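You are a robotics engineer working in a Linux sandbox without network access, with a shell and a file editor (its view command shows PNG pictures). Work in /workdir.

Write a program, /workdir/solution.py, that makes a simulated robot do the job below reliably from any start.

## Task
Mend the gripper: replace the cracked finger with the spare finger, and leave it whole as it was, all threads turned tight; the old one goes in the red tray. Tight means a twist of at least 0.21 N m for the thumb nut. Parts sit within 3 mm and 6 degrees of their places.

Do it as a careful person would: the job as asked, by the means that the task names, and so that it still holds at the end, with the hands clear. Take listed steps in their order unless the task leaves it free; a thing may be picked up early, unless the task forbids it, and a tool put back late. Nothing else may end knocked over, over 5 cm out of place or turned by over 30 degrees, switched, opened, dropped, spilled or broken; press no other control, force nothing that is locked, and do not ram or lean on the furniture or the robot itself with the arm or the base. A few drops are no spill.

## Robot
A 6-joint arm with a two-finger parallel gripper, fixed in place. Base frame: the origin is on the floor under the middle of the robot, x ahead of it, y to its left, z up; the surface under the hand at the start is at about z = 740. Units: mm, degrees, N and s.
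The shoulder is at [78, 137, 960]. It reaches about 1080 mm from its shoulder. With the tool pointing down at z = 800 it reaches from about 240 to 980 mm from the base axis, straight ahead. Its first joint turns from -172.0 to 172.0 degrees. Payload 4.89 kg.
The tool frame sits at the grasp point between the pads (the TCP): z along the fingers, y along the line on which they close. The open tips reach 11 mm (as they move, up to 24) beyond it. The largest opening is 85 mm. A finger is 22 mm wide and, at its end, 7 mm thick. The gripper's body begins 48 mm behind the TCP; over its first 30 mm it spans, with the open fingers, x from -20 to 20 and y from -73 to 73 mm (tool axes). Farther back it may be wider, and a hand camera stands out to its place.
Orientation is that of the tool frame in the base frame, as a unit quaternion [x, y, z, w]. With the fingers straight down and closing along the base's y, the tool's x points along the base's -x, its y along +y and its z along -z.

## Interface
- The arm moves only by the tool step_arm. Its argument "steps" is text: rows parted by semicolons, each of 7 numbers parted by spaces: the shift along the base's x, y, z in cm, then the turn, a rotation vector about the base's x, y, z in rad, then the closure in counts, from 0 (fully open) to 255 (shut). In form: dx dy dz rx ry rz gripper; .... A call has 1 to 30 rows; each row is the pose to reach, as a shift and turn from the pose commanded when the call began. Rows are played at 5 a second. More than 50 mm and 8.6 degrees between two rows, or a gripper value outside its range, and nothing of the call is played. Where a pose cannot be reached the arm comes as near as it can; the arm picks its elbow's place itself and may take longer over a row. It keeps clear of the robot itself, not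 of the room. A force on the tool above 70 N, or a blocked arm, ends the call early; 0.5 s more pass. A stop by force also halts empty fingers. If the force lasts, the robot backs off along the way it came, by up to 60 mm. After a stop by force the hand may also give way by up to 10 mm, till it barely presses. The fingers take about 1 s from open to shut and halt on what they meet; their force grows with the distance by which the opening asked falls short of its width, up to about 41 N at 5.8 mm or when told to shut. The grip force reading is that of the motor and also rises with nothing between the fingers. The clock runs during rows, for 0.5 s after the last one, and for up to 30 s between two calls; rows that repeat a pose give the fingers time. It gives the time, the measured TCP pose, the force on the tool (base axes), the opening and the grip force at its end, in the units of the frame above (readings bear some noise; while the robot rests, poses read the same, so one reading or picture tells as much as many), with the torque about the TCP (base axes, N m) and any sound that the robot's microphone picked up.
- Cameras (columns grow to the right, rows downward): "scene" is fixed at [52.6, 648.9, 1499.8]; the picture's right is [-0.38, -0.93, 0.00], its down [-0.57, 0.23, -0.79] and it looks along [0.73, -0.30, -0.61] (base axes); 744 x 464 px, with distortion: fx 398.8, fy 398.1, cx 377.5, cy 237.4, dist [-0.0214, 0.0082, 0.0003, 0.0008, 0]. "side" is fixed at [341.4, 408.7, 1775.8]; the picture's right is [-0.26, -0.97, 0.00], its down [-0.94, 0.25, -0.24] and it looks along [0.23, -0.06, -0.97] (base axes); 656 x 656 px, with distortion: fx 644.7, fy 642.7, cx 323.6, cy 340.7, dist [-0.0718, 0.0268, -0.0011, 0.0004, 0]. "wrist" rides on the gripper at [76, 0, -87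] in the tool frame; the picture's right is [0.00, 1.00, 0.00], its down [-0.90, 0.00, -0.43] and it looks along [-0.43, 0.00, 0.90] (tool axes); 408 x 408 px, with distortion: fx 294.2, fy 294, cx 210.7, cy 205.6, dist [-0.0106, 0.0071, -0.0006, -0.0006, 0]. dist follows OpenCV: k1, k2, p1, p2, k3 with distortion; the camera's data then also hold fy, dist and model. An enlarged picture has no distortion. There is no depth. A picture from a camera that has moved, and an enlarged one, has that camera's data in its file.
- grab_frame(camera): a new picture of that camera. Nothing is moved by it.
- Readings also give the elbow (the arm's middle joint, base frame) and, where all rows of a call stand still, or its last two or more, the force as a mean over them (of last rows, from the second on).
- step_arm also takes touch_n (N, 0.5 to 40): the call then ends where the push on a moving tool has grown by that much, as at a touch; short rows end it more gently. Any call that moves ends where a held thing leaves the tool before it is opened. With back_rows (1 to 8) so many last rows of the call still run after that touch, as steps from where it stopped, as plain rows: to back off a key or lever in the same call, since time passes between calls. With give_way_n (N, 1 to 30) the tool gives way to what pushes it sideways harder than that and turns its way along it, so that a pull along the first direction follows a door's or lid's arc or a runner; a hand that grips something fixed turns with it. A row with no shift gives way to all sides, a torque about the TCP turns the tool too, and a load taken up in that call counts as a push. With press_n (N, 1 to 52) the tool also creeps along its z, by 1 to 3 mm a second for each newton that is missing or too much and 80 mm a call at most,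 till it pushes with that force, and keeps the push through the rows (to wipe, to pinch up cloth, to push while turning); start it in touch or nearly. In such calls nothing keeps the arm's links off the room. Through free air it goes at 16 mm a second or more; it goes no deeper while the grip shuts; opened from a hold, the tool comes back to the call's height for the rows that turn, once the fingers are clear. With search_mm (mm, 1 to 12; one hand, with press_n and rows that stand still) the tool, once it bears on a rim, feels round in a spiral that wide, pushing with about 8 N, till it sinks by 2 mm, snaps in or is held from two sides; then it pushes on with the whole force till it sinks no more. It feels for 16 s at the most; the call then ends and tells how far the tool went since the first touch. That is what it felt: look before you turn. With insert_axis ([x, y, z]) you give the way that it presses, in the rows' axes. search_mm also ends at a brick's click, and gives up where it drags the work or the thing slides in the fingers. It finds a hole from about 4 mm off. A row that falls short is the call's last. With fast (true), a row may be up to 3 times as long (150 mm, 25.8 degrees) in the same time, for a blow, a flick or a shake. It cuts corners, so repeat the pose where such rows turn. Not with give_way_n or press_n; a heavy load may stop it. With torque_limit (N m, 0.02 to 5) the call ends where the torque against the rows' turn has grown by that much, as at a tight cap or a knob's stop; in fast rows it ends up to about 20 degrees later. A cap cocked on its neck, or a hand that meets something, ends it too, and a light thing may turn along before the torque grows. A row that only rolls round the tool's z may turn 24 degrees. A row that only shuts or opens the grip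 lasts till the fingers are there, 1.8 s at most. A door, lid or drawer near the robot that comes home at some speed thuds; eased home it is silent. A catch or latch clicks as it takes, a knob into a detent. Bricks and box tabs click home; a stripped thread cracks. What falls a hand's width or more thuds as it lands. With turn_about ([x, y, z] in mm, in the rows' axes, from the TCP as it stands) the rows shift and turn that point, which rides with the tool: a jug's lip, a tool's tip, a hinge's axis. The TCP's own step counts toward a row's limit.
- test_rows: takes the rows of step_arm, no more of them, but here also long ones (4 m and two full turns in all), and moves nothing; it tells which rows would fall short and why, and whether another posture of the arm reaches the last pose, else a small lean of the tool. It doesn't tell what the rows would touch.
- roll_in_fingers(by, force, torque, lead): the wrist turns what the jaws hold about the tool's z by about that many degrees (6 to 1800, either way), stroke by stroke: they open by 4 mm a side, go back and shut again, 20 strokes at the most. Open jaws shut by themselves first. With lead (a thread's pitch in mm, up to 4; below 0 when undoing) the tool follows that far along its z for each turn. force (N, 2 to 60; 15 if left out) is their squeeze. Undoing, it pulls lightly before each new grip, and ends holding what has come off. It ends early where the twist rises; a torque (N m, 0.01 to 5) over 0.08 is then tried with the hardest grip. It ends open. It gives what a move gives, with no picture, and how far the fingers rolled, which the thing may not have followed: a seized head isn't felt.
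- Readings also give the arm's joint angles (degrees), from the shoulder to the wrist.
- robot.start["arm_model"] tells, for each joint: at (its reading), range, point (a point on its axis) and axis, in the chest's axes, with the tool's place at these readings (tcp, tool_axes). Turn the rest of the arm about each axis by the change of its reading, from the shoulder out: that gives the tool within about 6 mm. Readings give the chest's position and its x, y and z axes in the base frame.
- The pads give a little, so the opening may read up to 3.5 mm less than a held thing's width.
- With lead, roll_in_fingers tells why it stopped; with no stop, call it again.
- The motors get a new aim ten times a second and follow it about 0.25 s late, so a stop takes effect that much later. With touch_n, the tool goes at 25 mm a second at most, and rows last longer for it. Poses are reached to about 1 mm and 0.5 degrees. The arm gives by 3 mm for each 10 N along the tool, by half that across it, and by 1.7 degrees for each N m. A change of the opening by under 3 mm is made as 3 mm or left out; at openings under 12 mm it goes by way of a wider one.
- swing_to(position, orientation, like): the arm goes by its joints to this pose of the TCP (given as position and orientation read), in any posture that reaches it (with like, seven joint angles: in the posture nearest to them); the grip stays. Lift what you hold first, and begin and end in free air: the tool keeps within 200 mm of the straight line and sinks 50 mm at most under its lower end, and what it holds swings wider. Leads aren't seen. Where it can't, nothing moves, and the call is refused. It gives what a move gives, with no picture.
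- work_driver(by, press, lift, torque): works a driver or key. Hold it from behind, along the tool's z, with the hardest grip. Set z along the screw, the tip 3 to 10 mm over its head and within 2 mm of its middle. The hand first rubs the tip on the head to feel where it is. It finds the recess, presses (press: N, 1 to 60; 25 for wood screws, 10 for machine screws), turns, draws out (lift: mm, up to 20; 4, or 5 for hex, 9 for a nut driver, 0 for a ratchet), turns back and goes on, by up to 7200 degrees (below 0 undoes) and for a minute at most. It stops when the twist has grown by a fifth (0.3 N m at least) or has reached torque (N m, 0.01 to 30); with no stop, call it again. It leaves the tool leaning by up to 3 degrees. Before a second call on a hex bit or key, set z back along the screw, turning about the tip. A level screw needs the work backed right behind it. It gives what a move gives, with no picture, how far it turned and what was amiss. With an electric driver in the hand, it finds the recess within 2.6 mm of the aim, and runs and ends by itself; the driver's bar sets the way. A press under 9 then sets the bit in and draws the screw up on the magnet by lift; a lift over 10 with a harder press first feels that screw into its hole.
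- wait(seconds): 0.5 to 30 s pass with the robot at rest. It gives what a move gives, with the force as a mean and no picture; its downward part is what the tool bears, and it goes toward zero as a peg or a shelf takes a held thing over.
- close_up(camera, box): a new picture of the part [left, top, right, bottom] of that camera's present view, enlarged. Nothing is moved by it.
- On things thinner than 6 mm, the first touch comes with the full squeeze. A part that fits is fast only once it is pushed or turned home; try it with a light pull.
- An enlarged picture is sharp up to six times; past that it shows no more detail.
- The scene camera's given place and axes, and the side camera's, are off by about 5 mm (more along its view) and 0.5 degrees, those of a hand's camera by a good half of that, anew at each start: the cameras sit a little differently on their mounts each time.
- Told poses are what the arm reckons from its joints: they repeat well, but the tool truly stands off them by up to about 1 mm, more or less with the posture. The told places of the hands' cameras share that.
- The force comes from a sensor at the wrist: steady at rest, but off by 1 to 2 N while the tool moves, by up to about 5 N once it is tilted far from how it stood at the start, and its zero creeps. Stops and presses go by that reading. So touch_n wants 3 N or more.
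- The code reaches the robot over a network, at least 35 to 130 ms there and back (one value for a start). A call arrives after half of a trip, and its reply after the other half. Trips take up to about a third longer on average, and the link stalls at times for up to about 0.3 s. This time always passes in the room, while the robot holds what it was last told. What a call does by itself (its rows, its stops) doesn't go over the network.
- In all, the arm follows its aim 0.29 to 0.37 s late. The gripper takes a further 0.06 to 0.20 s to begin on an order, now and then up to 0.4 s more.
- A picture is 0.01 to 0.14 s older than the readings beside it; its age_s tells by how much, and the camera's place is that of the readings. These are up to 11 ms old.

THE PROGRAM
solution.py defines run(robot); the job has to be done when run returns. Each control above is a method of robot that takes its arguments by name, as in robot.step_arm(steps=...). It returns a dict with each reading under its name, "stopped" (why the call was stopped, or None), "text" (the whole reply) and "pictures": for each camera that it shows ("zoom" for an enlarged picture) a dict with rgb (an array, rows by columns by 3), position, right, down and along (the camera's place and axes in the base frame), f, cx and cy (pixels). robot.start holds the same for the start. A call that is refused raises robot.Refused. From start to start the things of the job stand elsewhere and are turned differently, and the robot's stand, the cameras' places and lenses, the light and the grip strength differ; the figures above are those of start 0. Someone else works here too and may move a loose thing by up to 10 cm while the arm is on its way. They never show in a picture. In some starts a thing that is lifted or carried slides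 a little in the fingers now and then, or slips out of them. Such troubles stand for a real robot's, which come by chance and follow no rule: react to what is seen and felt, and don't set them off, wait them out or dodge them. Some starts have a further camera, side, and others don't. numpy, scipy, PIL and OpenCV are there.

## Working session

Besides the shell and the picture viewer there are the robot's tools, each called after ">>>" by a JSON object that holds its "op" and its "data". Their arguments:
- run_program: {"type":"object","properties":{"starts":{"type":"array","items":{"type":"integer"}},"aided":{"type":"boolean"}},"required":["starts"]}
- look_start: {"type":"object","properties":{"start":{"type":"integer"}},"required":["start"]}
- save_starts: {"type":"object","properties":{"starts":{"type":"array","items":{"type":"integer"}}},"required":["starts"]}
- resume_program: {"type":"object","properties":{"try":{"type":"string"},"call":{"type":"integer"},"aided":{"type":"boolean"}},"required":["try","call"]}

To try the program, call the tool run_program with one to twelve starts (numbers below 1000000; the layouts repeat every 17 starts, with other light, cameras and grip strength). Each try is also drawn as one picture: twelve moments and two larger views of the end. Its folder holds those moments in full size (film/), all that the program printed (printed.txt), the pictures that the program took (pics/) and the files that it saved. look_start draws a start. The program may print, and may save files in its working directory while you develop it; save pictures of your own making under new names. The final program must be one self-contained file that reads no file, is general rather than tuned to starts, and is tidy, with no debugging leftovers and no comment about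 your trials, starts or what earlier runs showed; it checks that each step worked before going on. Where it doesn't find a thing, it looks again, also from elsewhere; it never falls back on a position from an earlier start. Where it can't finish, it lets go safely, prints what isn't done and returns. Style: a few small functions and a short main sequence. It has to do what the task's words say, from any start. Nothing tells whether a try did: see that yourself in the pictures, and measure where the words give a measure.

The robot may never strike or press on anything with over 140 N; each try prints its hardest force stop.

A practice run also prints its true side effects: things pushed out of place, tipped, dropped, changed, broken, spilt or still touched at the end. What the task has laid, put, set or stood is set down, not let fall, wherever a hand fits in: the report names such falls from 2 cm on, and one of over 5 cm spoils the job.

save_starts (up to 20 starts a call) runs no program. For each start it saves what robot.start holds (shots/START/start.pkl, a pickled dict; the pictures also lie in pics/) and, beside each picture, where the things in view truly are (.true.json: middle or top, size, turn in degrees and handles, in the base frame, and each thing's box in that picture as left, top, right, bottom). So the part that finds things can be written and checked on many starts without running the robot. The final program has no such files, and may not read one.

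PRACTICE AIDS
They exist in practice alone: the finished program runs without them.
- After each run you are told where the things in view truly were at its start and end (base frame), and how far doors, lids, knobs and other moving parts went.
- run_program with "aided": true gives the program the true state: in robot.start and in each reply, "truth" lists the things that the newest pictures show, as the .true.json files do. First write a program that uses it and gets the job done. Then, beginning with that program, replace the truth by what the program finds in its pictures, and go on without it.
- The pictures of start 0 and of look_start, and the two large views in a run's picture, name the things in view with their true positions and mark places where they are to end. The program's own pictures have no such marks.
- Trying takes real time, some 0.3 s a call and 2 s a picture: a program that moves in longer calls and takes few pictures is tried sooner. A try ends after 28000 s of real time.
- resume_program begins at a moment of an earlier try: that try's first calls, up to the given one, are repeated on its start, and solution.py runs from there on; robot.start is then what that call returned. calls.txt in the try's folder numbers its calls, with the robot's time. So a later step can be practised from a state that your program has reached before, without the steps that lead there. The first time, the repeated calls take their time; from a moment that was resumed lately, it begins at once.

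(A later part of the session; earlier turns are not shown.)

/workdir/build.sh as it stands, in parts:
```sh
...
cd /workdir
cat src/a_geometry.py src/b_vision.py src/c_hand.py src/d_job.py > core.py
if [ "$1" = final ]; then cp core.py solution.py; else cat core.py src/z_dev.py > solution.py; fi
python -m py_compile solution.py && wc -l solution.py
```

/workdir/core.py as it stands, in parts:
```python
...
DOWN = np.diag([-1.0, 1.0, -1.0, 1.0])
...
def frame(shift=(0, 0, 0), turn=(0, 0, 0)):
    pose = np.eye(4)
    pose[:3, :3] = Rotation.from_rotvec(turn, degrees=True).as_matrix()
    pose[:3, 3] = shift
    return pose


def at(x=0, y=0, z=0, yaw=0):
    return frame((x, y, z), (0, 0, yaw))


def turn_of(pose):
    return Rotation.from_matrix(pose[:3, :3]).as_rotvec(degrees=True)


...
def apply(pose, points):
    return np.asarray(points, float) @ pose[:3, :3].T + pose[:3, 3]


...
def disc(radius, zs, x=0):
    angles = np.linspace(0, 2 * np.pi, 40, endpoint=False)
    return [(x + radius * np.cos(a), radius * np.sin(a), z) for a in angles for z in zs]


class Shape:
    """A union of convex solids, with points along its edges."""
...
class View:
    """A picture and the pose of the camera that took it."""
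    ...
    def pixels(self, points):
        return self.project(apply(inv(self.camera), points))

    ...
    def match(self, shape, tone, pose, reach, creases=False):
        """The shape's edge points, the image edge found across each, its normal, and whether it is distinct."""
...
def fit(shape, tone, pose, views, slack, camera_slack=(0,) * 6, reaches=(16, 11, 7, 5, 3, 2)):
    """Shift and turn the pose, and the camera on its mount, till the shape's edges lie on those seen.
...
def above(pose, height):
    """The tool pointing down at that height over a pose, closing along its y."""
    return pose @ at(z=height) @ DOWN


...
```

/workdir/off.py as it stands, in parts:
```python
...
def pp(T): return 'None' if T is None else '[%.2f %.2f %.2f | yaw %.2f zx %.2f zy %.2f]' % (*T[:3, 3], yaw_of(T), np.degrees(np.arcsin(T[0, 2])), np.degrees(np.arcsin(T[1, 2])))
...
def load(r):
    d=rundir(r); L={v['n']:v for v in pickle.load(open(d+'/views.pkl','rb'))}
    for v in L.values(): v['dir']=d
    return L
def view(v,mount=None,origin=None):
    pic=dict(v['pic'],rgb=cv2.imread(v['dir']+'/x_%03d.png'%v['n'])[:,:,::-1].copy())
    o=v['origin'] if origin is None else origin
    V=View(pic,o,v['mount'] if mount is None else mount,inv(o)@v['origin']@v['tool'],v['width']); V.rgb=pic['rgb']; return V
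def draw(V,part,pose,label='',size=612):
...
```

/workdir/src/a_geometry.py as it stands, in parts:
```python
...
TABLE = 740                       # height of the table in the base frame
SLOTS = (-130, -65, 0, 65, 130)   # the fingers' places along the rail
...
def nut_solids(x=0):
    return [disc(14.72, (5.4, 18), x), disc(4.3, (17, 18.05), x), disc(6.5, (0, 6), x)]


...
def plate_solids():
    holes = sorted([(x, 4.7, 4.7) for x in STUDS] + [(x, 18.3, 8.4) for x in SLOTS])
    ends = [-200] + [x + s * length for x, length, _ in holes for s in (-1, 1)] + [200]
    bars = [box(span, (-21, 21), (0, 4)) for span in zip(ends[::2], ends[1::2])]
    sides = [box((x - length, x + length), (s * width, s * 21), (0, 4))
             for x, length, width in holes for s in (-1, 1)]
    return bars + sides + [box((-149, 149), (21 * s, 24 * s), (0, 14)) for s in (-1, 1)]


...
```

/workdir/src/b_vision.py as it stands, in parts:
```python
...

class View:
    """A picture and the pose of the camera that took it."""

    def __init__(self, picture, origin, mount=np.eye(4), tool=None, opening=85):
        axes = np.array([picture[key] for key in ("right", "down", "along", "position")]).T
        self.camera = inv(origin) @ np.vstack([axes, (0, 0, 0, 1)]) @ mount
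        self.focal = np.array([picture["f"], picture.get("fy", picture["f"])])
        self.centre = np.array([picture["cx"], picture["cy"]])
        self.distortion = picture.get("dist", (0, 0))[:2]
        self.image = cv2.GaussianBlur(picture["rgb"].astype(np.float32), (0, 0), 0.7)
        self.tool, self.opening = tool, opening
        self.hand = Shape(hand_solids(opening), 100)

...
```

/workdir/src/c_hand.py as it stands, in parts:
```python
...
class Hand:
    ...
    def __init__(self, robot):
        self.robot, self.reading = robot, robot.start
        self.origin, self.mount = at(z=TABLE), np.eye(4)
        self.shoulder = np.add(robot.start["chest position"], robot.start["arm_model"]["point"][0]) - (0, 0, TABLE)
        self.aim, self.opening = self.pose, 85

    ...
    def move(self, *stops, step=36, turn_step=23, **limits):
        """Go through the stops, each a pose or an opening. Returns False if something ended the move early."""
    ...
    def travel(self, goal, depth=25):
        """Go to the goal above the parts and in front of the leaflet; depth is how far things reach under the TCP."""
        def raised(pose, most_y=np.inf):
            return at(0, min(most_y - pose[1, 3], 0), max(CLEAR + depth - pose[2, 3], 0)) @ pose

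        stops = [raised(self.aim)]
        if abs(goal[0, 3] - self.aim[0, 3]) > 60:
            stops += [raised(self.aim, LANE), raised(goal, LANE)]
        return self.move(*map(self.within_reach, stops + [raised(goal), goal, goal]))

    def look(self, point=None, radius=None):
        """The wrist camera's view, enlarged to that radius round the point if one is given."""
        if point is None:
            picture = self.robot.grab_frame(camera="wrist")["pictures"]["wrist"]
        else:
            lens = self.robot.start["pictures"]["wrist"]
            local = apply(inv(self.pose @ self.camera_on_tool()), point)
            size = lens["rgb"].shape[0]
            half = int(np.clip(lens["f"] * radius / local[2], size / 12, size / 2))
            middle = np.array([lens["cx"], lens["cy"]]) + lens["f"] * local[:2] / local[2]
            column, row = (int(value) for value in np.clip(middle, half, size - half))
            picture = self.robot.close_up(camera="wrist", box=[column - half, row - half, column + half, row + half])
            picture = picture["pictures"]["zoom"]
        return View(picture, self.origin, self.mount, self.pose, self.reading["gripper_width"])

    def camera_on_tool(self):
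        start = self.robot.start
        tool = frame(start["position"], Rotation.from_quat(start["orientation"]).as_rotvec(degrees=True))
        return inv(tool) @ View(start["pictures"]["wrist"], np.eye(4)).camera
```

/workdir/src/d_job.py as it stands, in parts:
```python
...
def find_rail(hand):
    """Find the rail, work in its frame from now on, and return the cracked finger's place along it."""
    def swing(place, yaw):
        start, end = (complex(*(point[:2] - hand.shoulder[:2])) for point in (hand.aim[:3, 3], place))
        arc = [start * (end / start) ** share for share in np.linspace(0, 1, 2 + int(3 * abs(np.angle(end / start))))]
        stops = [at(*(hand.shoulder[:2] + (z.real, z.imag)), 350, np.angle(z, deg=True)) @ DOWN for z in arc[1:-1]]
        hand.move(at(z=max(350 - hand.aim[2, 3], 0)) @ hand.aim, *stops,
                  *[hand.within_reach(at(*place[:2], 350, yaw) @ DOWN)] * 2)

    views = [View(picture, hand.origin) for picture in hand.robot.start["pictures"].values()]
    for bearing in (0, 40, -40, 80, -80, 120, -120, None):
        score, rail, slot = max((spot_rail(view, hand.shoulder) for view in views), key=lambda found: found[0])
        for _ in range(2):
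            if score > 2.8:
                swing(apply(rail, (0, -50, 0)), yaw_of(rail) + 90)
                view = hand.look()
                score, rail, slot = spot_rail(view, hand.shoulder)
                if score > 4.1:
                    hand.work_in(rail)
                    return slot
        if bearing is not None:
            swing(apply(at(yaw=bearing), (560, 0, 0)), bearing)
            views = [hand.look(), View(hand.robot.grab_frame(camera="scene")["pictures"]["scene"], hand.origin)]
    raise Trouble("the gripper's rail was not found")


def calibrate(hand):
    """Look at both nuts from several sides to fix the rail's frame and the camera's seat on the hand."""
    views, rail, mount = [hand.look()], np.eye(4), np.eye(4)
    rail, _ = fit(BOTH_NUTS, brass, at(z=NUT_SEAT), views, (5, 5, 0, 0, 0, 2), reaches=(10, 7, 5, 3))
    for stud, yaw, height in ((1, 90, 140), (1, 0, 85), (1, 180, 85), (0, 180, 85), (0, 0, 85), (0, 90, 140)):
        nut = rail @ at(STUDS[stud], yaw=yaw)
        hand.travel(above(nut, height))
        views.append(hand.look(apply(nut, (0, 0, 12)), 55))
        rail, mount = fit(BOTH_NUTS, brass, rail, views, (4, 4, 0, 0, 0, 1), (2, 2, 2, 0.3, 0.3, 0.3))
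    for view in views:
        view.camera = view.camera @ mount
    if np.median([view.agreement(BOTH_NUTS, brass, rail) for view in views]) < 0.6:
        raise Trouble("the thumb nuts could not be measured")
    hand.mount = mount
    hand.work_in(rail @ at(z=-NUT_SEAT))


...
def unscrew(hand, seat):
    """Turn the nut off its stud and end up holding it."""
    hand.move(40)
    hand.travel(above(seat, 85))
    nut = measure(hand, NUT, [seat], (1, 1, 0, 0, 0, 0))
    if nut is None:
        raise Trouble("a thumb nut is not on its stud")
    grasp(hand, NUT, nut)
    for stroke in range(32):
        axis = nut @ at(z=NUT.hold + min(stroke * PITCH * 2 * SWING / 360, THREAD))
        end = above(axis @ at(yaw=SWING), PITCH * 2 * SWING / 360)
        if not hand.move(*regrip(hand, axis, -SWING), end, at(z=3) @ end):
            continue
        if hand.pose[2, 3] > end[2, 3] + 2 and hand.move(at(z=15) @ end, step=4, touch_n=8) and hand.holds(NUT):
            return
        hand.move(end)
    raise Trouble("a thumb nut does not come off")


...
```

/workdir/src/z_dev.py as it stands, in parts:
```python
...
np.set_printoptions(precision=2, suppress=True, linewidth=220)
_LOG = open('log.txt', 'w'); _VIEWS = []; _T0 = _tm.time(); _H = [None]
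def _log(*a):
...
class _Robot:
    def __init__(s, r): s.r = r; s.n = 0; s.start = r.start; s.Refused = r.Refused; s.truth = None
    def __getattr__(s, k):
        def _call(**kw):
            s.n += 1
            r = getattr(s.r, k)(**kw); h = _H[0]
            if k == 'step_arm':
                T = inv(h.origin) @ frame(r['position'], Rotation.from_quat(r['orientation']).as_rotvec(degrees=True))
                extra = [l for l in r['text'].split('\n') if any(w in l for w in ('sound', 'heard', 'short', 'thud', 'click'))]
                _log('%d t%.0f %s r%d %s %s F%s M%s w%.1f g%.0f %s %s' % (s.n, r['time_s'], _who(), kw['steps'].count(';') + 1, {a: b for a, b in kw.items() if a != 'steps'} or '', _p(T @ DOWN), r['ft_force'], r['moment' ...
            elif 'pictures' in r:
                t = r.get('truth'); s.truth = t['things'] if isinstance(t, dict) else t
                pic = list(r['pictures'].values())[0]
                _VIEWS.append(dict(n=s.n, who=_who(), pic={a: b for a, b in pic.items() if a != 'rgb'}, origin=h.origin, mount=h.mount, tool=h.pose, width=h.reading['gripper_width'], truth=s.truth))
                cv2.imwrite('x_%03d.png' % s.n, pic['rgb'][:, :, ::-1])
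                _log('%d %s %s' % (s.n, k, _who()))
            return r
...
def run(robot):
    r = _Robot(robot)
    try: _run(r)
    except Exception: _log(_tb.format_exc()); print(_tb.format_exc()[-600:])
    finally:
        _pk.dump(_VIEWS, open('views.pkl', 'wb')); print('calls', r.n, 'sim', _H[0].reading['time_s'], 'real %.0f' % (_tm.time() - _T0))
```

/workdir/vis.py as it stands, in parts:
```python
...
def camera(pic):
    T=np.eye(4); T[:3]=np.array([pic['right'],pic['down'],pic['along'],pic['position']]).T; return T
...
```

```bash
cd /workdir; cat > t5.py <<'E'
from off import *
import core
L=load(11)
s=pickle.load(open('shots/2/start.pkl','rb'))
tool = frame(s["position"], Rotation.from_quat(s["orientation"]).as_rotvec(degrees=True))
C=inv(tool)@View(s['pictures']['wrist'],np.eye(4)).camera
O=at(640,300,740,-90)
for mode in ('told','reading'):
  for rad,hb in ((14.72,5.4),(14.8,5.4),(14.6,5.4),(14.72,6),(14.72,5)):
    ns=lambda x=0:[disc(rad,(hb,18),x),disc(4.3,(17,18.05),x),disc(6.5,(0,6),x)]
    B=Shape(ns(-178)+ns(178)); N=Shape(ns())
    def V(n):
        v=view(L[n],mount=np.eye(4),origin=O)
        if mode=='reading': v.camera=v.tool@C
        return v
    views=[V(n) for n in (3,5,7,10,12,15,17)]
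    rail,m=fit(B,brass,at(z=66),views,(4,4,0,0,0,1),(2,2,2,.3,.3,.3))
    res=[]
    for v in views:
        v.camera=v.camera@m; p,f,nn,ok=v.match(B,brass,rail,2,True); res.append(np.median(abs(((f-v.pixels(apply(rail,p)))*nn).sum(1))[ok]))
    print(mode,rad,hb,pp(rail),m[:3,3],turn_of(m),np.array(res))
    for n in (72,78,129,135):
        v=V(n); v.camera=v.camera@m
        p,_=fit(N,brass,v.tool@inv(above(at(),27)),[v],(5,.6,5,.5,8,.5)); print('      ',n,pp(inv(v.tool)@p@DOWN),'z %.2f'%p[2,3])
E
python t5.py
```

```text
told 14.72 5.4 [-0.98 -0.55 66.00 | yaw 0.01 zx 0.00 zy 0.00] [0.24 3.62 0.74] [ 0.05  0.01 -0.05] [0.41 0.46 0.43 0.66 0.41 0.83 0.35]
       72 [-1.56 0.30 28.29 | yaw 0.00 zx -0.85 zy -0.04] z 122.70
       78 [-1.96 0.53 28.29 | yaw 0.00 zx -0.91 zy -0.07] z -0.81
       129 [0.59 -0.52 28.35 | yaw -0.00 zx -0.72 zy 0.08] z 122.95
       135 [0.65 -0.95 28.91 | yaw -0.00 zx -0.66 zy 0.15] z -0.90
told 14.8 5.4 [-0.97 -0.55 66.00 | yaw 0.01 zx 0.00 zy 0.00] [0.25 3.5  0.15] [ 0.01  0.01 -0.09] [0.4  0.44 0.4  0.66 0.39 0.83 0.34]
       72 [-1.58 0.31 28.19 | yaw 0.00 zx -0.82 zy -0.04] z 122.81
       78 [-2.00 0.54 28.20 | yaw 0.00 zx -0.89 zy -0.07] z -0.72
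       129 [0.54 -0.50 28.29 | yaw -0.00 zx -0.72 zy 0.08] z 123.01
       135 [0.64 -0.94 28.80 | yaw -0.00 zx -0.64 zy 0.14] z -0.79
told 14.6 5.4 [-0.98 -0.56 66.00 | yaw 0.01 zx 0.00 zy 0.00] [0.22 3.8  1.69] [ 0.11  0.02 -0.02] [0.54 0.5  0.51 0.7  0.48 0.84 0.46]
       72 [-1.54 0.29 28.49 | yaw 0.00 zx -0.90 zy -0.03] z 122.51
       78 [-2.02 0.52 28.57 | yaw -0.00 zx -1.01 zy -0.06] z -1.09
       129 [0.52 -0.55 28.63 | yaw -0.00 zx -0.82 zy 0.08] z 122.67
       135 [0.67 -0.96 29.10 | yaw -0.00 zx -0.69 zy 0.15] z -1.09
told 14.72 6 [-0.98 -0.55 66.00 | yaw 0.01 zx 0.00 zy 0.00] [0.24 3.68 0.98] [ 0.06  0.01 -0.03] [0.43 0.43 0.33 0.59 0.34 0.85 0.39]
       72 [-0.96 0.29 27.82 | yaw 0.00 zx -0.13 zy -0.03] z 123.17
       78 [-1.33 0.52 27.79 | yaw 0.00 zx -0.13 zy -0.07] z -0.30
       129 [1.20 -0.53 27.85 | yaw -0.00 zx 0.01 zy 0.07] z 123.44
       135 [1.31 -0.96 28.36 | yaw 0.00 zx 0.13 zy 0.15] z -0.34
told 14.72 5 [-0.97 -0.56 66.00 | yaw 0.01 zx 0.00 zy 0.00] [0.25 3.55 0.61] [ 0.03  0.01 -0.07] [0.45 0.47 0.52 0.7  0.49 0.86 0.37]
       72 [-1.90 0.31 28.57 | yaw 0.00 zx -1.30 zy -0.04] z 122.43
       78 [-2.33 0.53 28.59 | yaw 0.00 zx -1.37 zy -0.07] z -1.12
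       129 [0.19 -0.50 28.69 | yaw -0.00 zx -1.26 zy 0.09] z 122.61
       135 [0.26 -0.95 29.25 | yaw -0.00 zx -1.12 zy 0.15] z -1.24
reading 14.72 5.4 [-0.24 -0.07 66.00 | yaw 0.03 zx 0.00 zy 0.00] [0.12 3.99 0.9 ] [-0.04 -0.11 -0.1 ] [0.36 0.49 0.55 0.39 0.22 0.34 0.54]
       72 [-0.95 -0.11 28.30 | yaw -0.00 zx -0.80 zy 0.03] z 122.69
       78 [-0.96 -0.10 28.32 | yaw -0.00 zx -0.86 zy 0.04] z -0.83
       129 [-0.06 -0.08 28.39 | yaw -0.00 zx -0.88 zy 0.00] z 122.91
       135 [0.07 -0.08 28.37 | yaw -0.00 zx -0.59 zy 0.00] z -0.36
reading 14.8 5.4 [-0.24 -0.07 66.00 | yaw 0.03 zx 0.00 zy 0.00] [0.15 3.89 0.31] [-0.08 -0.12 -0.1 ] [0.31 0.48 0.58 0.4  0.21 0.3  0.52]
       72 [-0.93 -0.12 28.15 | yaw -0.00 zx -0.74 zy 0.03] z 122.84
       78 [-0.96 -0.10 28.19 | yaw -0.00 zx -0.82 zy 0.04] z -0.70
       129 [-0.06 -0.08 28.27 | yaw -0.00 zx -0.85 zy -0.00] z 123.03
       135 [0.04 -0.08 28.26 | yaw -0.00 zx -0.58 zy 0.00] z -0.25
reading 14.6 5.4 [-0.25 -0.08 66.00 | yaw 0.03 zx 0.00 zy 0.00] [0.08 4.2  1.92] [ 0.03 -0.1  -0.07] [0.51 0.55 0.6  0.44 0.23 0.39 0.63]
       72 [-0.98 -0.13 28.58 | yaw -0.00 zx -0.86 zy 0.04] z 122.42
       78 [-1.02 -0.13 28.62 | yaw -0.00 zx -0.92 zy 0.04] z -1.13
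       129 [-0.09 -0.11 28.67 | yaw -0.00 zx -0.89 zy 0.01] z 122.63
       135 [0.04 -0.11 28.62 | yaw -0.00 zx -0.62 zy 0.01] z -0.62
reading 14.72 6 [-0.25 -0.07 66.00 | yaw 0.03 zx 0.00 zy 0.00] [0.1  4.05 1.13] [-0.03 -0.11 -0.09] [0.37 0.44 0.46 0.33 0.21 0.33 0.49]
       72 [-0.37 -0.12 27.85 | yaw -0.00 zx -0.12 zy 0.04] z 123.15
       78 [-0.36 -0.11 27.85 | yaw -0.00 zx -0.12 zy 0.04] z -0.36
       129 [0.52 -0.08 27.93 | yaw 0.00 zx -0.19 zy 0.00] z 123.37
       135 [0.65 -0.08 27.89 | yaw 0.00 zx 0.12 zy 0.01] z 0.12
reading 14.72 5 [-0.24 -0.07 66.00 | yaw 0.03 zx 0.00 zy 0.00] [0.13 3.96 0.77] [-0.04 -0.11 -0.1 ] [0.36 0.5  0.58 0.46 0.22 0.38 0.58]
       72 [-1.29 -0.11 28.57 | yaw -0.00 zx -1.25 zy 0.03] z 122.43
       78 [-1.33 -0.10 28.61 | yaw -0.00 zx -1.32 zy 0.04] z -1.13
       129 [-0.43 -0.08 28.69 | yaw -0.00 zx -1.34 zy 0.01] z 122.62
       135 [-0.32 -0.08 28.68 | yaw -0.00 zx -1.05 zy 0.01] z -0.68
```

```bash
cd /workdir; python - <<'E'
def sub(path,pairs):
    s=open(path).read()
    for a,b in pairs:
        assert a in s,(path,a)
        s=s.replace(a,b)
    open(path,'w').write(s)
sub('src/a_geometry.py',[("disc(14.72, (5.4, 18), x)","disc(14.78, (6, 18), x)"),("disc(6.5, (0, 6), x)","disc(6.5, (0, 7), x)"),
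 ("[(x, 18.3, 8.4) for x in SLOTS]","[(x, 18.5, 8.6) for x in SLOTS]"),("(21 * s, 24 * s)","(21 * s, 23.85 * s)")])
sub('src/b_vision.py',[('''    def __init__(self, picture, origin, mount=np.eye(4), tool=None, opening=85):
        axes = np.array([picture[key] for key in ("right", "down", "along", "position")]).T
        self.camera = inv(origin) @ np.vstack([axes, (0, 0, 0, 1)]) @ mount
''','''    def __init__(self, picture, camera, tool=None, opening=85):
'''),("        self.tool, self.opening = tool, opening\n","        self.camera, self.tool = camera, tool\n"),
('''class View:
    """A picture and the pose of the camera that took it."""''','''def camera_of(picture):
    """The camera's pose in the base frame, as told with its picture."""
    return np.vstack([np.array([picture[key] for key in ("right", "down", "along", "position")]).T, (0, 0, 0, 1)])


class View:
    """A picture, the pose of the camera that took it and, for the wrist camera, that of the tool."""''')])
s=open('src/c_hand.py').read()
s=s[:s.index("    def camera_on_tool")].rstrip()+"\n"
open('src/c_hand.py','w').write(s)
sub('src/c_hand.py',[("        self.origin, self.mount = at(z=TABLE), np.eye(4)\n","        self.origin = at(z=TABLE)\n        self.mount = inv(self.origin @ self.pose) @ camera_of(robot.start[\"pictures\"][\"wrist\"])\n"),
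("self.pose @ self.camera_on_tool()","self.pose @ self.mount"),
("View(picture, self.origin, self.mount, self.pose,","View(picture, self.pose @ self.mount, self.pose,"),
("[raised(goal), goal, goal]","[raised(goal), goal, goal, goal]")])
sub('src/d_job.py',[("    views = [View(picture, hand.origin) for picture in hand.robot.start[\"pictures\"].values()]","    def as_told(picture):\n        return View(picture, inv(hand.origin) @ camera_of(picture))\n\n    views = [as_told(picture) for picture in hand.robot.start[\"pictures\"].values()]"),
('View(hand.robot.grab_frame(camera="scene")["pictures"]["scene"], hand.origin)','as_told(hand.robot.grab_frame(camera="scene")["pictures"]["scene"])'),
("    hand.mount = mount\n","    hand.mount = hand.mount @ mount\n"),
("        hand.move(end)\n    raise","    raise")])
sub('src/z_dev.py',[("            r = getattr(s.r, k)(**kw); h = _H[0]\n","""            h = _H[0]
            if s.n <= len(s.old):
                ok, r = s.old[s.n - 1]; assert ok == k, (s.n, ok, k)
            else: r = getattr(s.r, k)(**kw)
            _CALLS.append((k, r))
"""),
("s.start = r.start; s.Refused = r.Refused; s.truth = None","""s.Refused = r.Refused; s.truth = None; s.old = []; s.start = r.start
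    def replay(s, path, n):
        calls = _pk.load(open(path, 'rb')); s.start = calls[0]; s.old = calls[1:n + 1]"""),
("_H = [None]","_H = [None]; _CALLS = []; _REPLAY = None"),
("    r = _Robot(robot)\n","    r = _Robot(robot)\n    if _REPLAY: r.replay(*_REPLAY)\n"),
("_pk.dump(_VIEWS, open('views.pkl', 'wb'));","_pk.dump(_VIEWS, open('views.pkl', 'wb')); _pk.dump([r.start] + _CALLS, open('calls.pkl', 'wb'));"),
("print(_tb.format_exc()[-600:])","print(_tb.format_exc()[-200:])")])
sub('off.py',[("View(pic,o,v['mount'] if mount is None else mount,inv(o)@v['origin']@v['tool'],v['width'])","View(pic,inv(o)@v['origin']@v['tool']@(v['mount'] if mount is None else mount),inv(o)@v['origin']@v['tool'],v['width'])")])
E
cat > sub.py <<'E'
def sub(path,*pairs):
    s=open(path).read()
    for a,b in pairs:
        assert s.count(a)==1,(path,s.count(a),a)
        s=s.replace(a,b)
    open(path,'w').write(s)
E
./build.sh
```

```text
871 solution.py
```

>>> {"op": "run_program", "data": {"starts": [1,3,5], "aided": true}}

```text
start 1: the program ran to its end; ended at 429 s after 158 calls; force stops 0; side effects: none; picture: runs/012_start1/film.png
truly, at the start (base frame, mm): blue finger middle [740.0, 80.0, 820.0], turned -90.0 degrees; blue finger middle [740.0, 15.0, 820.0], turned -90.0 degrees; blue finger middle [740.0, -50.0, 820.0], turned -90.0 degrees; spare finger middle [781.0, -385.0, 772.0], turned -78.0 degrees; blue finger middle [740.0, -180.0, 820.0], turned -90.0 degrees; keeper plate middle [740.0, -50.0, 809.0], turned -90.0 degrees; thumb nut middle [740.0, 128.0, 815.0], turned -90.0 degrees; thumb nut middle [740.0, -228.0, 815.0], turned -90.0 degrees; cracked finger middle [740.0, -115.0, 820.0], turned -90.0 degrees; red tray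 top [716.0, 159.0, 744.0], turned 146.0 degrees; red tray middle [716.0, 159.0, 750.0], turned 146.0 degrees
truly, at the end (base frame, mm): blue finger middle [740.0, 80.0, 820.0], turned -90.0 degrees; blue finger middle [740.0, 15.0, 820.0], turned -90.0 degrees; blue finger middle [740.0, -50.0, 820.0], turned -90.0 degrees; spare finger middle [740.0, -115.0, 820.0], turned -90.0 degrees; blue finger middle [740.0, -180.0, 820.0], turned -90.0 degrees; keeper plate middle [526.0, -50.0, 747.0], turned -90.0 degrees; thumb nut middle [620.0, 50.0, 749.0], turned -68.0 degrees; thumb nut middle [620.0, -150.0, 749.0], turned -67.0 degrees; cracked finger middle [706.0, 179.0, 772.0], turned -60.0 degrees; red tray top [716.0, 159.0, 744.0], turned 146.0 degrees; red tray middle [716.0, 159.0, 750.0], turned 146.0 degrees; leaflet middle [930.0, -60.0, 873.0], turned -87.0 degrees; green tray middle [781.0, -385.0, 750.0], turned -78.0 degrees
LOST the keeper plate is not in the fingers
ion.py", line 857, in _g
    r = f(*a, **k)
  File "solution.py", line 674, in in_hand
    raise Lost(f"the {part.name} is not in the fingers")
<run_path>.Lost: the keeper plate is not in the fingers

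calls 158 sim 428.8 real 484

start 3: the program ran to its end; ended at 443 s after 174 calls; force stops 0; side effects: none; picture: runs/012_start3/film.png
truly, at the start (base frame, mm): blue finger middle [640.0, 580.0, 820.0], turned -90.0 degrees; blue finger middle [640.0, 515.0, 820.0], turned -90.0 degrees; blue finger middle [640.0, 450.0, 820.0], turned -90.0 degrees; spare finger middle [569.0, 235.0, 772.0], turned -98.0 degrees; blue finger middle [640.0, 320.0, 820.0], turned -90.0 degrees; keeper plate middle [640.0, 450.0, 809.0], turned -90.0 degrees; thumb nut middle [640.0, 628.0, 815.0], turned -90.0 degrees; thumb nut middle [640.0, 272.0, 815.0], turned -90.0 degrees; cracked finger middle [640.0, 385.0, 820.0], turned -90.0 degrees; red tray top [610.0, 722.0, 744.0], turned 87.0 degrees; green tray middle [569.0, 235.0, 750.0], turned -98.0 degrees
truly, at the end (base frame, mm): blue finger middle [640.0, 580.0, 820.0], turned -90.0 degrees; blue finger middle [640.0, 515.0, 820.0], turned -90.0 degrees; blue finger middle [640.0, 450.0, 820.0], turned -90.0 degrees; spare finger middle [640.0, 385.0, 820.0], turned -90.0 degrees; blue finger middle [640.0, 320.0, 820.0], turned -90.0 degrees; keeper plate middle [640.0, 450.0, 809.0], turned -90.0 degrees; thumb nut middle [410.0, 317.0, 757.0], turned -126.0 degrees; thumb nut middle [520.0, 350.0, 749.0], turned -68.0 degrees; cracked finger middle [612.0, 714.0, 772.0], turned -151.0 degrees; red tray top [610.0, 722.0, 744.0], turned 87.0 degrees; red tray middle [610.0, 722.0, 750.0], turned 87.0 degrees; leaflet middle [857.0, 457.0, 873.0], turned -96.0 degrees; green tray middle [569.0, 235.0, 750.0], turned -98.0 degrees
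LOST the thumb nut is not in the fingers
lution.py", line 857, in _g
    r = f(*a, **k)
  File "solution.py", line 674, in in_hand
    raise Lost(f"the {part.name} is not in the fingers")
<run_path>.Lost: the thumb nut is not in the fingers

calls 174 sim 443.0 real 524

start 5: the program ran to its end; ended at 464 s after 199 calls; force stops 0; side effects: keeper plate is still touched; picture: runs/012_start5/film.png
truly, at the start (base frame, mm): blue finger middle [740.0, 530.0, 820.0], turned -90.0 degrees; blue finger middle [740.0, 465.0, 820.0], turned -90.0 degrees; blue finger middle [740.0, 400.0, 820.0], turned -90.0 degrees; spare finger middle [666.0, 113.0, 772.0], turned -85.0 degrees; blue finger middle [740.0, 270.0, 820.0], turned -90.0 degrees; keeper plate middle [740.0, 400.0, 809.0], turned -90.0 degrees; thumb nut middle [740.0, 578.0, 815.0], turned -90.0 degrees; thumb nut middle [740.0, 222.0, 815.0], turned -90.0 degrees; cracked finger middle [740.0, 335.0, 820.0], turned -90.0 degrees; red tray top [765.0, 635.0, 744.0], turned 156.0 degrees; green tray middle [666.0, 113.0, 750.0], turned -85.0 degrees
truly, at the end (base frame, mm): blue finger middle [740.0, 530.0, 820.0], turned -90.0 degrees; blue finger middle [740.0, 465.0, 820.0], turned -90.0 degrees; blue finger middle [740.0, 400.0, 820.0], turned -90.0 degrees; spare finger middle [740.0, 336.0, 824.0], turned 90.0 degrees; blue finger middle [740.0, 270.0, 820.0], turned -90.0 degrees; keeper plate middle [741.0, 400.0, 854.0], turned -90.0 degrees; thumb nut middle [620.0, 500.0, 749.0], turned -69.0 degrees; thumb nut middle [619.0, 299.0, 749.0], turned -69.0 degrees; cracked finger middle [755.0, 635.0, 772.0], turned 90.0 degrees; red tray top [765.0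, 635.0, 744.0], turned 156.0 degrees; leaflet middle [1004.0, 413.0, 873.0], turned -81.0 degrees; red tray middle [765.0, 635.0, 750.0], turned 156.0 degrees; green tray middle [666.0, 113.0, 750.0], turned -85.0 degrees
, in _g
    r = f(*a, **k)
  File "solution.py", line 702, in set_down
    raise Trouble(f"the {part.name} does not go into its place")
<run_path>.Trouble: the keeper plate does not go into its place

calls 199 sim 464.0 real 557
```

```bash
cd /workdir/runs; f(){ grep -v "unscrew/move r1[35]" $1/log.txt | grep -v '^  File\|^    [a-z~]* *[=(~^]\|^    ~\|^    return\|^    raise\|^    _' | cut -c1-250; }; echo == 1; f 012_start1 | tail -22; echo == 3; f 012_start3 | tail -45
```

```text
== 1
<< set_down None
150 t414 run/release/move r6  [64.90 -0.15 136.00 | yaw 0.15 zx 1.94 zy 0.00] F[-0.7, -0.7, -0.1] M[0.08, -0.1, -0.01] w35.9 g0  
>> pick ['keeper plate', '[0.00 -250.00 0.00 | yaw 0.00 zx 0.00 zy 0.00]', ''] real 468
151 t416 move_part/pick/move r1  [64.90 0.15 136.20 | yaw 0.15 zx 1.94 zy 0.33] F[-0.8, -0.5, 0.2] M[0.06, -0.1, 0.0] w65.9 g0  
152 t419 pick/travel/move r14  [-0.43 -249.64 100.00 | yaw -0.41 zx -0.00 zy -0.00] F[-0.9, -0.6, 0.0] M[0.08, -0.13, 0.02] w65.9 g0  
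153 grab_frame pick/measure/look
    fit keeper plate [-0.39 -249.24 0.98 | yaw -0.03 zx 0.00 zy 0.00] agree 0.88 (0.1s) truth centre [   0.17 -249.24    7.  ] yaw -0 tilt 0 z [ 0. 14.]
>> grasp ['keeper plate', '[-0.39 -249.24 0.98 | yaw -0.03 zx 0.00 zy 0.00]'] real 473
154 t421 grasp/align/move r3  [-0.63 -250.14 80.50 | yaw 0.15 zx -0.00 zy -0.00] F[-1.1, -0.6, 0.5] M[0.1, -0.15, 0.03] w65.9 g0  
155 t422 grasp/align/move r2  [-0.43 -248.94 80.70 | yaw 0.15 zx -0.00 zy -0.00] F[-0.1, -0.8, 0.7] M[0.12, -0.01, 0.01] w65.9 g0  
156 t425 pick/grasp/move r12 {'touch_n': 8} [-0.13 -248.44 25.50 | yaw 0.15 zx -0.00 zy -0.00] F[-0.7, 0.1, 0.4] M[-0.01, -0.09, 0.02] w65.9 g0  
157 t427 pick/grasp/move r2  [-0.13 -248.44 25.50 | yaw 0.15 zx -0.00 zy -0.00] F[-1.3, 0.4, 0.6] M[-0.09, -0.18, 0.08] w48.1 g42  
<< grasp None
<< pick None
>> set_down ['keeper plate', '[0.00 0.00 62.00 | yaw 0.00 zx 0.00 zy 0.00]', '', ''] real 479
158 t429 carry/travel/move r14  [-0.91 -137.14 148.10 | yaw 0.07 zx -0.16 zy 0.32] F[-1.1, 0.1, 0.1] M[-0.03, -0.18, 0.01] w38.0 g0 STOP stopped in row 8: the held thing left the tool; the commanded pose is now the measured one ['heard: thud']
>> in_hand ['keeper plate'] real 484
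Traceback (most recent call last):
<run_path>.Lost: the keeper plate is not in the fingers

== 3
155 t409 grasp/align/move r2  [0.31 -249.70 79.40 | yaw 179.82 zx -0.40 zy 0.24] F[-0.3, 0.2, 0.8] M[-0.07, -0.05, 0.05] w66.1 g0  
156 t412 pick/grasp/move r12 {'touch_n': 8} [-0.09 -250.20 24.60 | yaw 179.82 zx -0.40 zy 0.24] F[-0.2, 0.0, 0.2] M[-0.02, -0.02, 0.05] w66.1 g0  
157 t414 pick/grasp/move r2  [-0.19 -250.30 24.70 | yaw 179.82 zx -0.40 zy 0.24] F[-0.4, 0.4, 0.5] M[-0.06, -0.03, 0.05] w47.9 g41  
<< grasp None
<< pick None
>> set_down ['keeper plate', '[0.00 0.00 62.00 | yaw 180.00 zx 0.00 zy 0.00]', '', ''] real 480
158 t418 carry/travel/move r14  [-0.10 -0.10 148.20 | yaw 179.82 zx -0.16 zy 0.00] F[-0.1, -0.2, -1.5] M[0.01, -0.01, 0.04] w47.9 g42  
>> in_hand ['keeper plate'] real 486
159 grab_frame in_hand/measure/look
    fit keeper plate [-0.20 -0.01 122.79 | yaw 179.80 zx 0.27 zy -0.05] agree 0.85 (0.1s) truth centre [  0.    0.1 130. ] yaw -0 tilt 0 z [123. 138.]
<< in_hand [-0.18 -0.09 25.41 | yaw 0.02 zx -0.43 zy -0.05]
160 t418 move_part/set_down/move r1  [-0.10 -0.20 147.80 | yaw 179.82 zx -0.65 zy 0.00] F[-0.1, 0.1, -1.7] M[-0.03, -0.01, 0.05] w47.9 g41  
>> in_hand ['keeper plate'] real 488
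161 grab_frame in_hand/measure/look
    fit keeper plate [0.01 -0.12 122.39 | yaw 179.80 zx -0.19 zy -0.05] agree 0.87 (0.1s) truth centre [  0.    0.1 130. ] yaw -0 tilt 0 z [121. 138.]
<< in_hand [-0.18 -0.08 25.41 | yaw 0.01 zx -0.45 zy -0.05]
162 t420 set_down/align/move r2  [-0.20 -0.10 138.60 | yaw -179.62 zx -0.65 zy -0.00] F[0.3, 0.4, -1.3] M[-0.08, 0.05, 0.03] w47.9 g41  
163 t421 set_down/align/move r2  [-0.10 -0.00 139.70 | yaw 179.82 zx -0.16 zy 0.00] F[0.1, 0.1, -1.6] M[-0.04, 0.02, 0.03] w47.9 g41  
164 t426 move_part/set_down/move r24 {'touch_n': 10} [0.10 0.30 86.80 | yaw 179.82 zx -0.32 zy 0.00] F[-0.2, 0.3, 0.4] M[-0.09, -0.01, 0.05] w47.9 g41 STOP stopped in row 24: the force on the tool changed by as much as was asked; the commanded pose n
>> in_hand ['keeper plate'] real 502
165 grab_frame in_hand/measure/look
    fit keeper plate [-9.99 0.36 61.96 | yaw 179.87 zx 0.33 zy 0.01] agree 0.61 (1.1s) truth centre [ 0.   0.1 69. ] yaw -0 tilt 0 z [62. 76.]
<< in_hand [-10.24 -0.03 24.78 | yaw -0.05 zx -0.65 zy 0.01]
<< set_down None
166 t430 run/release/move r6  [-0.10 0.20 131.90 | yaw 179.82 zx -0.32 zy 0.00] F[-0.1, 0.0, 0.1] M[-0.03, 0.0, 0.03] w65.4 g0  
>> pick ['thumb nut', '[-100.00 -120.00 0.00 | yaw 180.00 zx 0.00 zy 0.00]', ''] real 510
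167 t431 move_part/pick/move r1  [-0.10 0.20 131.90 | yaw 179.82 zx -0.32 zy 0.00] F[0.0, 0.0, 0.0] M[-0.03, 0.01, 0.02] w45.2 g0  
168 t434 pick/travel/move r12  [-100.24 -120.26 99.50 | yaw -179.62 zx -0.00 zy 0.00] F[0.3, -0.3, 0.5] M[0.01, 0.05, 0.05] w45.2 g0  
169 close_up pick/measure/look
    fit thumb nut [-100.25 -120.20 -0.61 | yaw -178.17 zx 0.00 zy 0.00] agree 0.93 (0.0s) truth centre [-100.04 -119.86    9.  ] yaw 21 tilt 0 z [ 0. 18.]
>> grasp ['thumb nut', '[-100.25 -120.20 -0.61 | yaw -178.17 zx 0.00 zy 0.00]'] real 515
170 t436 grasp/align/move r5  [-100.04 -120.26 54.50 | yaw -178.40 zx -0.08 zy 0.08] F[-0.4, 0.3, 0.0] M[-0.06, -0.06, 0.04] w45.2 g0  
171 t437 grasp/align/move r2  [-100.04 -120.26 54.70 | yaw -178.40 zx -0.08 zy 0.08] F[-0.1, 0.3, 0.1] M[-0.06, 0.0, 0.04] w45.2 g0  
172 t439 pick/grasp/move r6 {'touch_n': 8} [-100.04 -120.16 26.30 | yaw -178.40 zx -0.08 zy 0.08] F[0.1, 0.3, 0.3] M[-0.08, 0.04, 0.05] w45.2 g0  
173 t441 pick/grasp/move r2  [-99.94 -120.06 26.50 | yaw -177.91 zx -0.08 zy 0.08] F[0.1, 0.0, 1.2] M[-0.04, -0.01, 0.05] w27.7 g37  
<< grasp None
<< pick None
>> set_down ['thumb nut', '[-178.00 0.00 73.80 | yaw 180.00 zx 0.00 zy 0.00]', '', ''] real 520
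174 t443 carry/travel/move r13  [-168.33 -75.94 151.40 | yaw -179.53 zx 0.08 zy 0.08] F[0.1, 0.1, 0.6] M[-0.03, 0.02, 0.03] w18.2 g0 STOP stopped in row 8: the held thing left the tool; the commanded pose is now the measured one ['heard: thud']
>> in_hand ['thumb nut'] real 524
Traceback (most recent call last):
<run_path>.Lost: the thumb nut is not in the fingers
```

```bash
cd /workdir/runs; grep -n -A48 ">> set_down \['spare" 012_start5/log.txt | cut -c1-260 | cut -d- -f2- 
```

```text
220:>> set_down ['spare finger', '[65.00 0.00 52.00 | yaw 180.00 zx 0.00 zy 0.00]', '', ''] real 446
145 t400 carry/travel/move r24  [94.44 -70.58 162.90 | yaw 156.18 zx -0.22 zy 0.13] F[0.0, 0.3, -0.2] M[0.0, -0.02, -0.01] w14.1 g38  
146 t402 carry/travel/move r8  [64.73 -0.08 162.90 | yaw -179.83 zx 0.00 zy -0.32] F[-0.1, -0.2, 0.7] M[0.04, -0.03, -0.02] w14.1 g38  
>> in_hand ['spare finger'] real 456
147 close_up in_hand/measure/look
    fit spare finger [63.79 0.32 123.87 | yaw -179.94 zx 0.41 zy -0.15] agree 0.88 (0.0s) truth centre [ 64.03  -0.18 152.  ] yaw -180 tilt 0 z [124. 180.]
<< in_hand [-0.94 -0.19 39.04 | yaw 0.11 zx -0.41 zy 0.17]
148 t404 move_part/set_down/move r3  [65.63 -0.08 115.10 | yaw -179.83 zx -0.57 zy -0.24] F[0.4, -0.2, 0.8] M[0.04, 0.05, -0.01] w14.1 g38  
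>> in_hand ['spare finger'] real 459
149 close_up in_hand/measure/look
    fit spare finger [60.46 0.27 77.83 | yaw -179.86 zx 10.44 zy 0.07] agree 0.75 (0.4s) truth centre [ 65.03  -0.18 104.  ] yaw -180 tilt 1 z [ 76. 133.]
<< in_hand [-5.54 -0.22 37.22 | yaw 0.08 zx -11.01 zy 0.28]
150 t406 set_down/align/move r4  [63.33 -0.48 105.60 | yaw -179.87 zx -11.11 zy -0.42] F[0.3, -1.0, 1.1] M[0.18, 0.05, -0.03] w14.1 g38  
151 t407 set_down/align/move r2  [63.43 -0.48 105.80 | yaw -179.87 zx -11.11 zy -0.42] F[0.5, -0.3, 1.3] M[0.1, 0.07, -0.03] w14.1 g38  
152 t409 move_part/set_down/move r9 {'touch_n': 8} [63.33 -0.58 96.60 | yaw 179.97 zx -10.95 zy -0.41] F[1.1, -0.9, 2.0] M[0.09, 0.2, -0.06] w14.1 g38 STOP stopped in row 7: the force on the tool changed by as much as was asked; the commanded pose now lies
>> in_hand ['spare finger'] real 466
153 close_up in_hand/measure/look
    fit spare finger [70.15 -0.12 58.12 | yaw 179.91 zx -10.84 zy -0.26] agree 0.71 (0.4s) truth centre [65.03 -0.18 86.  ] yaw -180 tilt 11 z [ 54. 118.]
<< in_hand [-0.61 -0.19 39.08 | yaw 0.06 zx -0.11 zy 0.14]
<< set_down None
154 t412 run/release/move r6  [63.53 -0.78 141.20 | yaw 179.97 zx -10.95 zy -0.41] F[0.8, -0.6, 0.7] M[0.12, 0.11, -0.07] w35.9 g0  
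>> pick ['keeper plate', '[0.00 -250.00 0.00 | yaw 180.00 zx 0.00 zy 0.00]', ''] real 470
155 t413 move_part/pick/move r1  [63.43 -0.78 141.30 | yaw 179.97 zx -10.95 zy -0.41] F[0.7, -0.5, 0.9] M[0.12, 0.1, -0.07] w65.9 g0  
156 t417 pick/travel/move r14  [-0.33 -250.20 99.30 | yaw -179.91 zx -0.00 zy 0.16] F[-0.1, -1.0, 0.6] M[0.15, -0.04, -0.02] w65.9 g0  
157 grab_frame pick/measure/look
    fit keeper plate [-0.04 -250.59 -0.01 | yaw 179.97 zx 0.00 zy 0.00] agree 0.96 (0.0s) truth centre [   0.07 -251.2     7.  ] yaw 0 tilt 0 z [ 0. 14.]
>> grasp ['keeper plate', '[-0.04 -250.59 -0.01 | yaw 179.97 zx 0.00 zy 0.00]'] real 475
158 t418 grasp/align/move r3  [0.17 -250.40 79.70 | yaw -179.91 zx -0.00 zy 0.16] F[0.2, -0.3, 1.1] M[0.05, 0.01, -0.02] w65.9 g0  
159 t419 grasp/align/move r2  [0.17 -250.30 79.70 | yaw -179.91 zx -0.00 zy 0.16] F[0.1, -0.2, 1.0] M[0.04, -0.01, -0.02] w65.9 g0  
160 t422 pick/grasp/move r12 {'touch_n': 8} [-0.23 -250.50 24.50 | yaw -179.91 zx -0.00 zy 0.16] F[0.2, -0.2, 1.1] M[0.04, 0.02, -0.01] w65.9 g0  
161 t424 pick/grasp/move r2  [-0.23 -250.70 24.60 | yaw 179.60 zx -0.16 zy -0.32] F[0.2, -0.1, 1.5] M[-0.07, 0.05, 0.0] w48.1 g40  
<< grasp None
<< pick None
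>> set_down ['keeper plate', '[0.00 0.00 62.00 | yaw 180.00 zx 0.00 zy 0.00]', '', ''] real 482
162 t427 carry/travel/move r14  [0.23 0.40 148.60 | yaw 179.61 zx 0.16 zy -0.00] F[-0.7, -0.4, -1.4] M[0.06, -0.11, -0.01] w48.1 g40  
>> in_hand ['keeper plate'] real 487
163 grab_frame in_hand/measure/look
    fit keeper plate [0.04 0.70 123.19 | yaw 179.82 zx 0.29 zy 0.06] agree 0.84 (1.1s) truth centre [  0.03  -0.2  131.  ] yaw 0 tilt 0 z [123. 139.]
<< in_hand [-0.12 -0.30 25.41 | yaw -0.21 zx -0.13 zy 0.06]
164 t429 move_part/set_down/move r1  [0.33 0.30 147.20 | yaw 179.61 zx 0.16 zy -0.00] F[0.1, -0.9, -1.9] M[0.14, 0.0, -0.02] w48.1 g40  
>> in_hand ['keeper plate'] real 492
165 grab_frame in_hand/measure/look
    fit keeper plate [0.22 0.61 122.01 | yaw 179.84 zx 0.25 zy 0.06] agree 0.87 (0.1s) truth centre [  0.03  -0.2  130.  ] yaw 0 tilt 0 z [122. 137.]
<< in_hand [-0.04 -0.31 25.19 | yaw -0.23 zx -0.09 zy 0.06]
166 t430 set_down/align/move r2  [-0.17 -1.00 139.10 | yaw 179.61 zx 0.16 zy -0.00] F[0.2, -0.5, -1.1] M[0.09, 0.01, -0.02] w48.1 g41  
167 t431 set_down/align/move r2  [0.03 0.10 139.70 | yaw -179.83 zx -0.40 zy -0.41] F[0.3, -0.8, -0.7] M[0.13, 0.03, -0.02] w48.1 g41  
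168 t433 move_part/set_down/move r24 {'touch_n': 10} [-0.77 0.30 130.60 | yaw -179.83 zx -0.73 zy -0.57] F[-0.1, -0.2, -0.3] M[0.01, -0.01, -0.02] w48.1 g40 STOP stopped in row 8: the force on the tool changed by as much as was asked; the commanded pose no
>> in_hand ['keeper plate'] real 499
169 grab_frame in_hand/measure/look
```

```bash
cd /workdir; sed -i "s/def rundir(r): .*/def rundir(r): return glob.glob('runs\/%03d_start%s'%(int(str(r).split(':')[0]),(str(r)+':*').split(':')[1]))[0]/" off.py; python off.py 12:5 500 4 147 149 153 163 165 169; cp v/a.png v/b.png; ls runs/012_start3/film | head -30
```

```text
00_0s.png
01_31s.png
02_54s.png
03_75s.png
04_97s.png
05_118s.png
06_160s.png
07_190s.png
08_248s.png
09_313s.png
10_369s.png
11_443s.png
```

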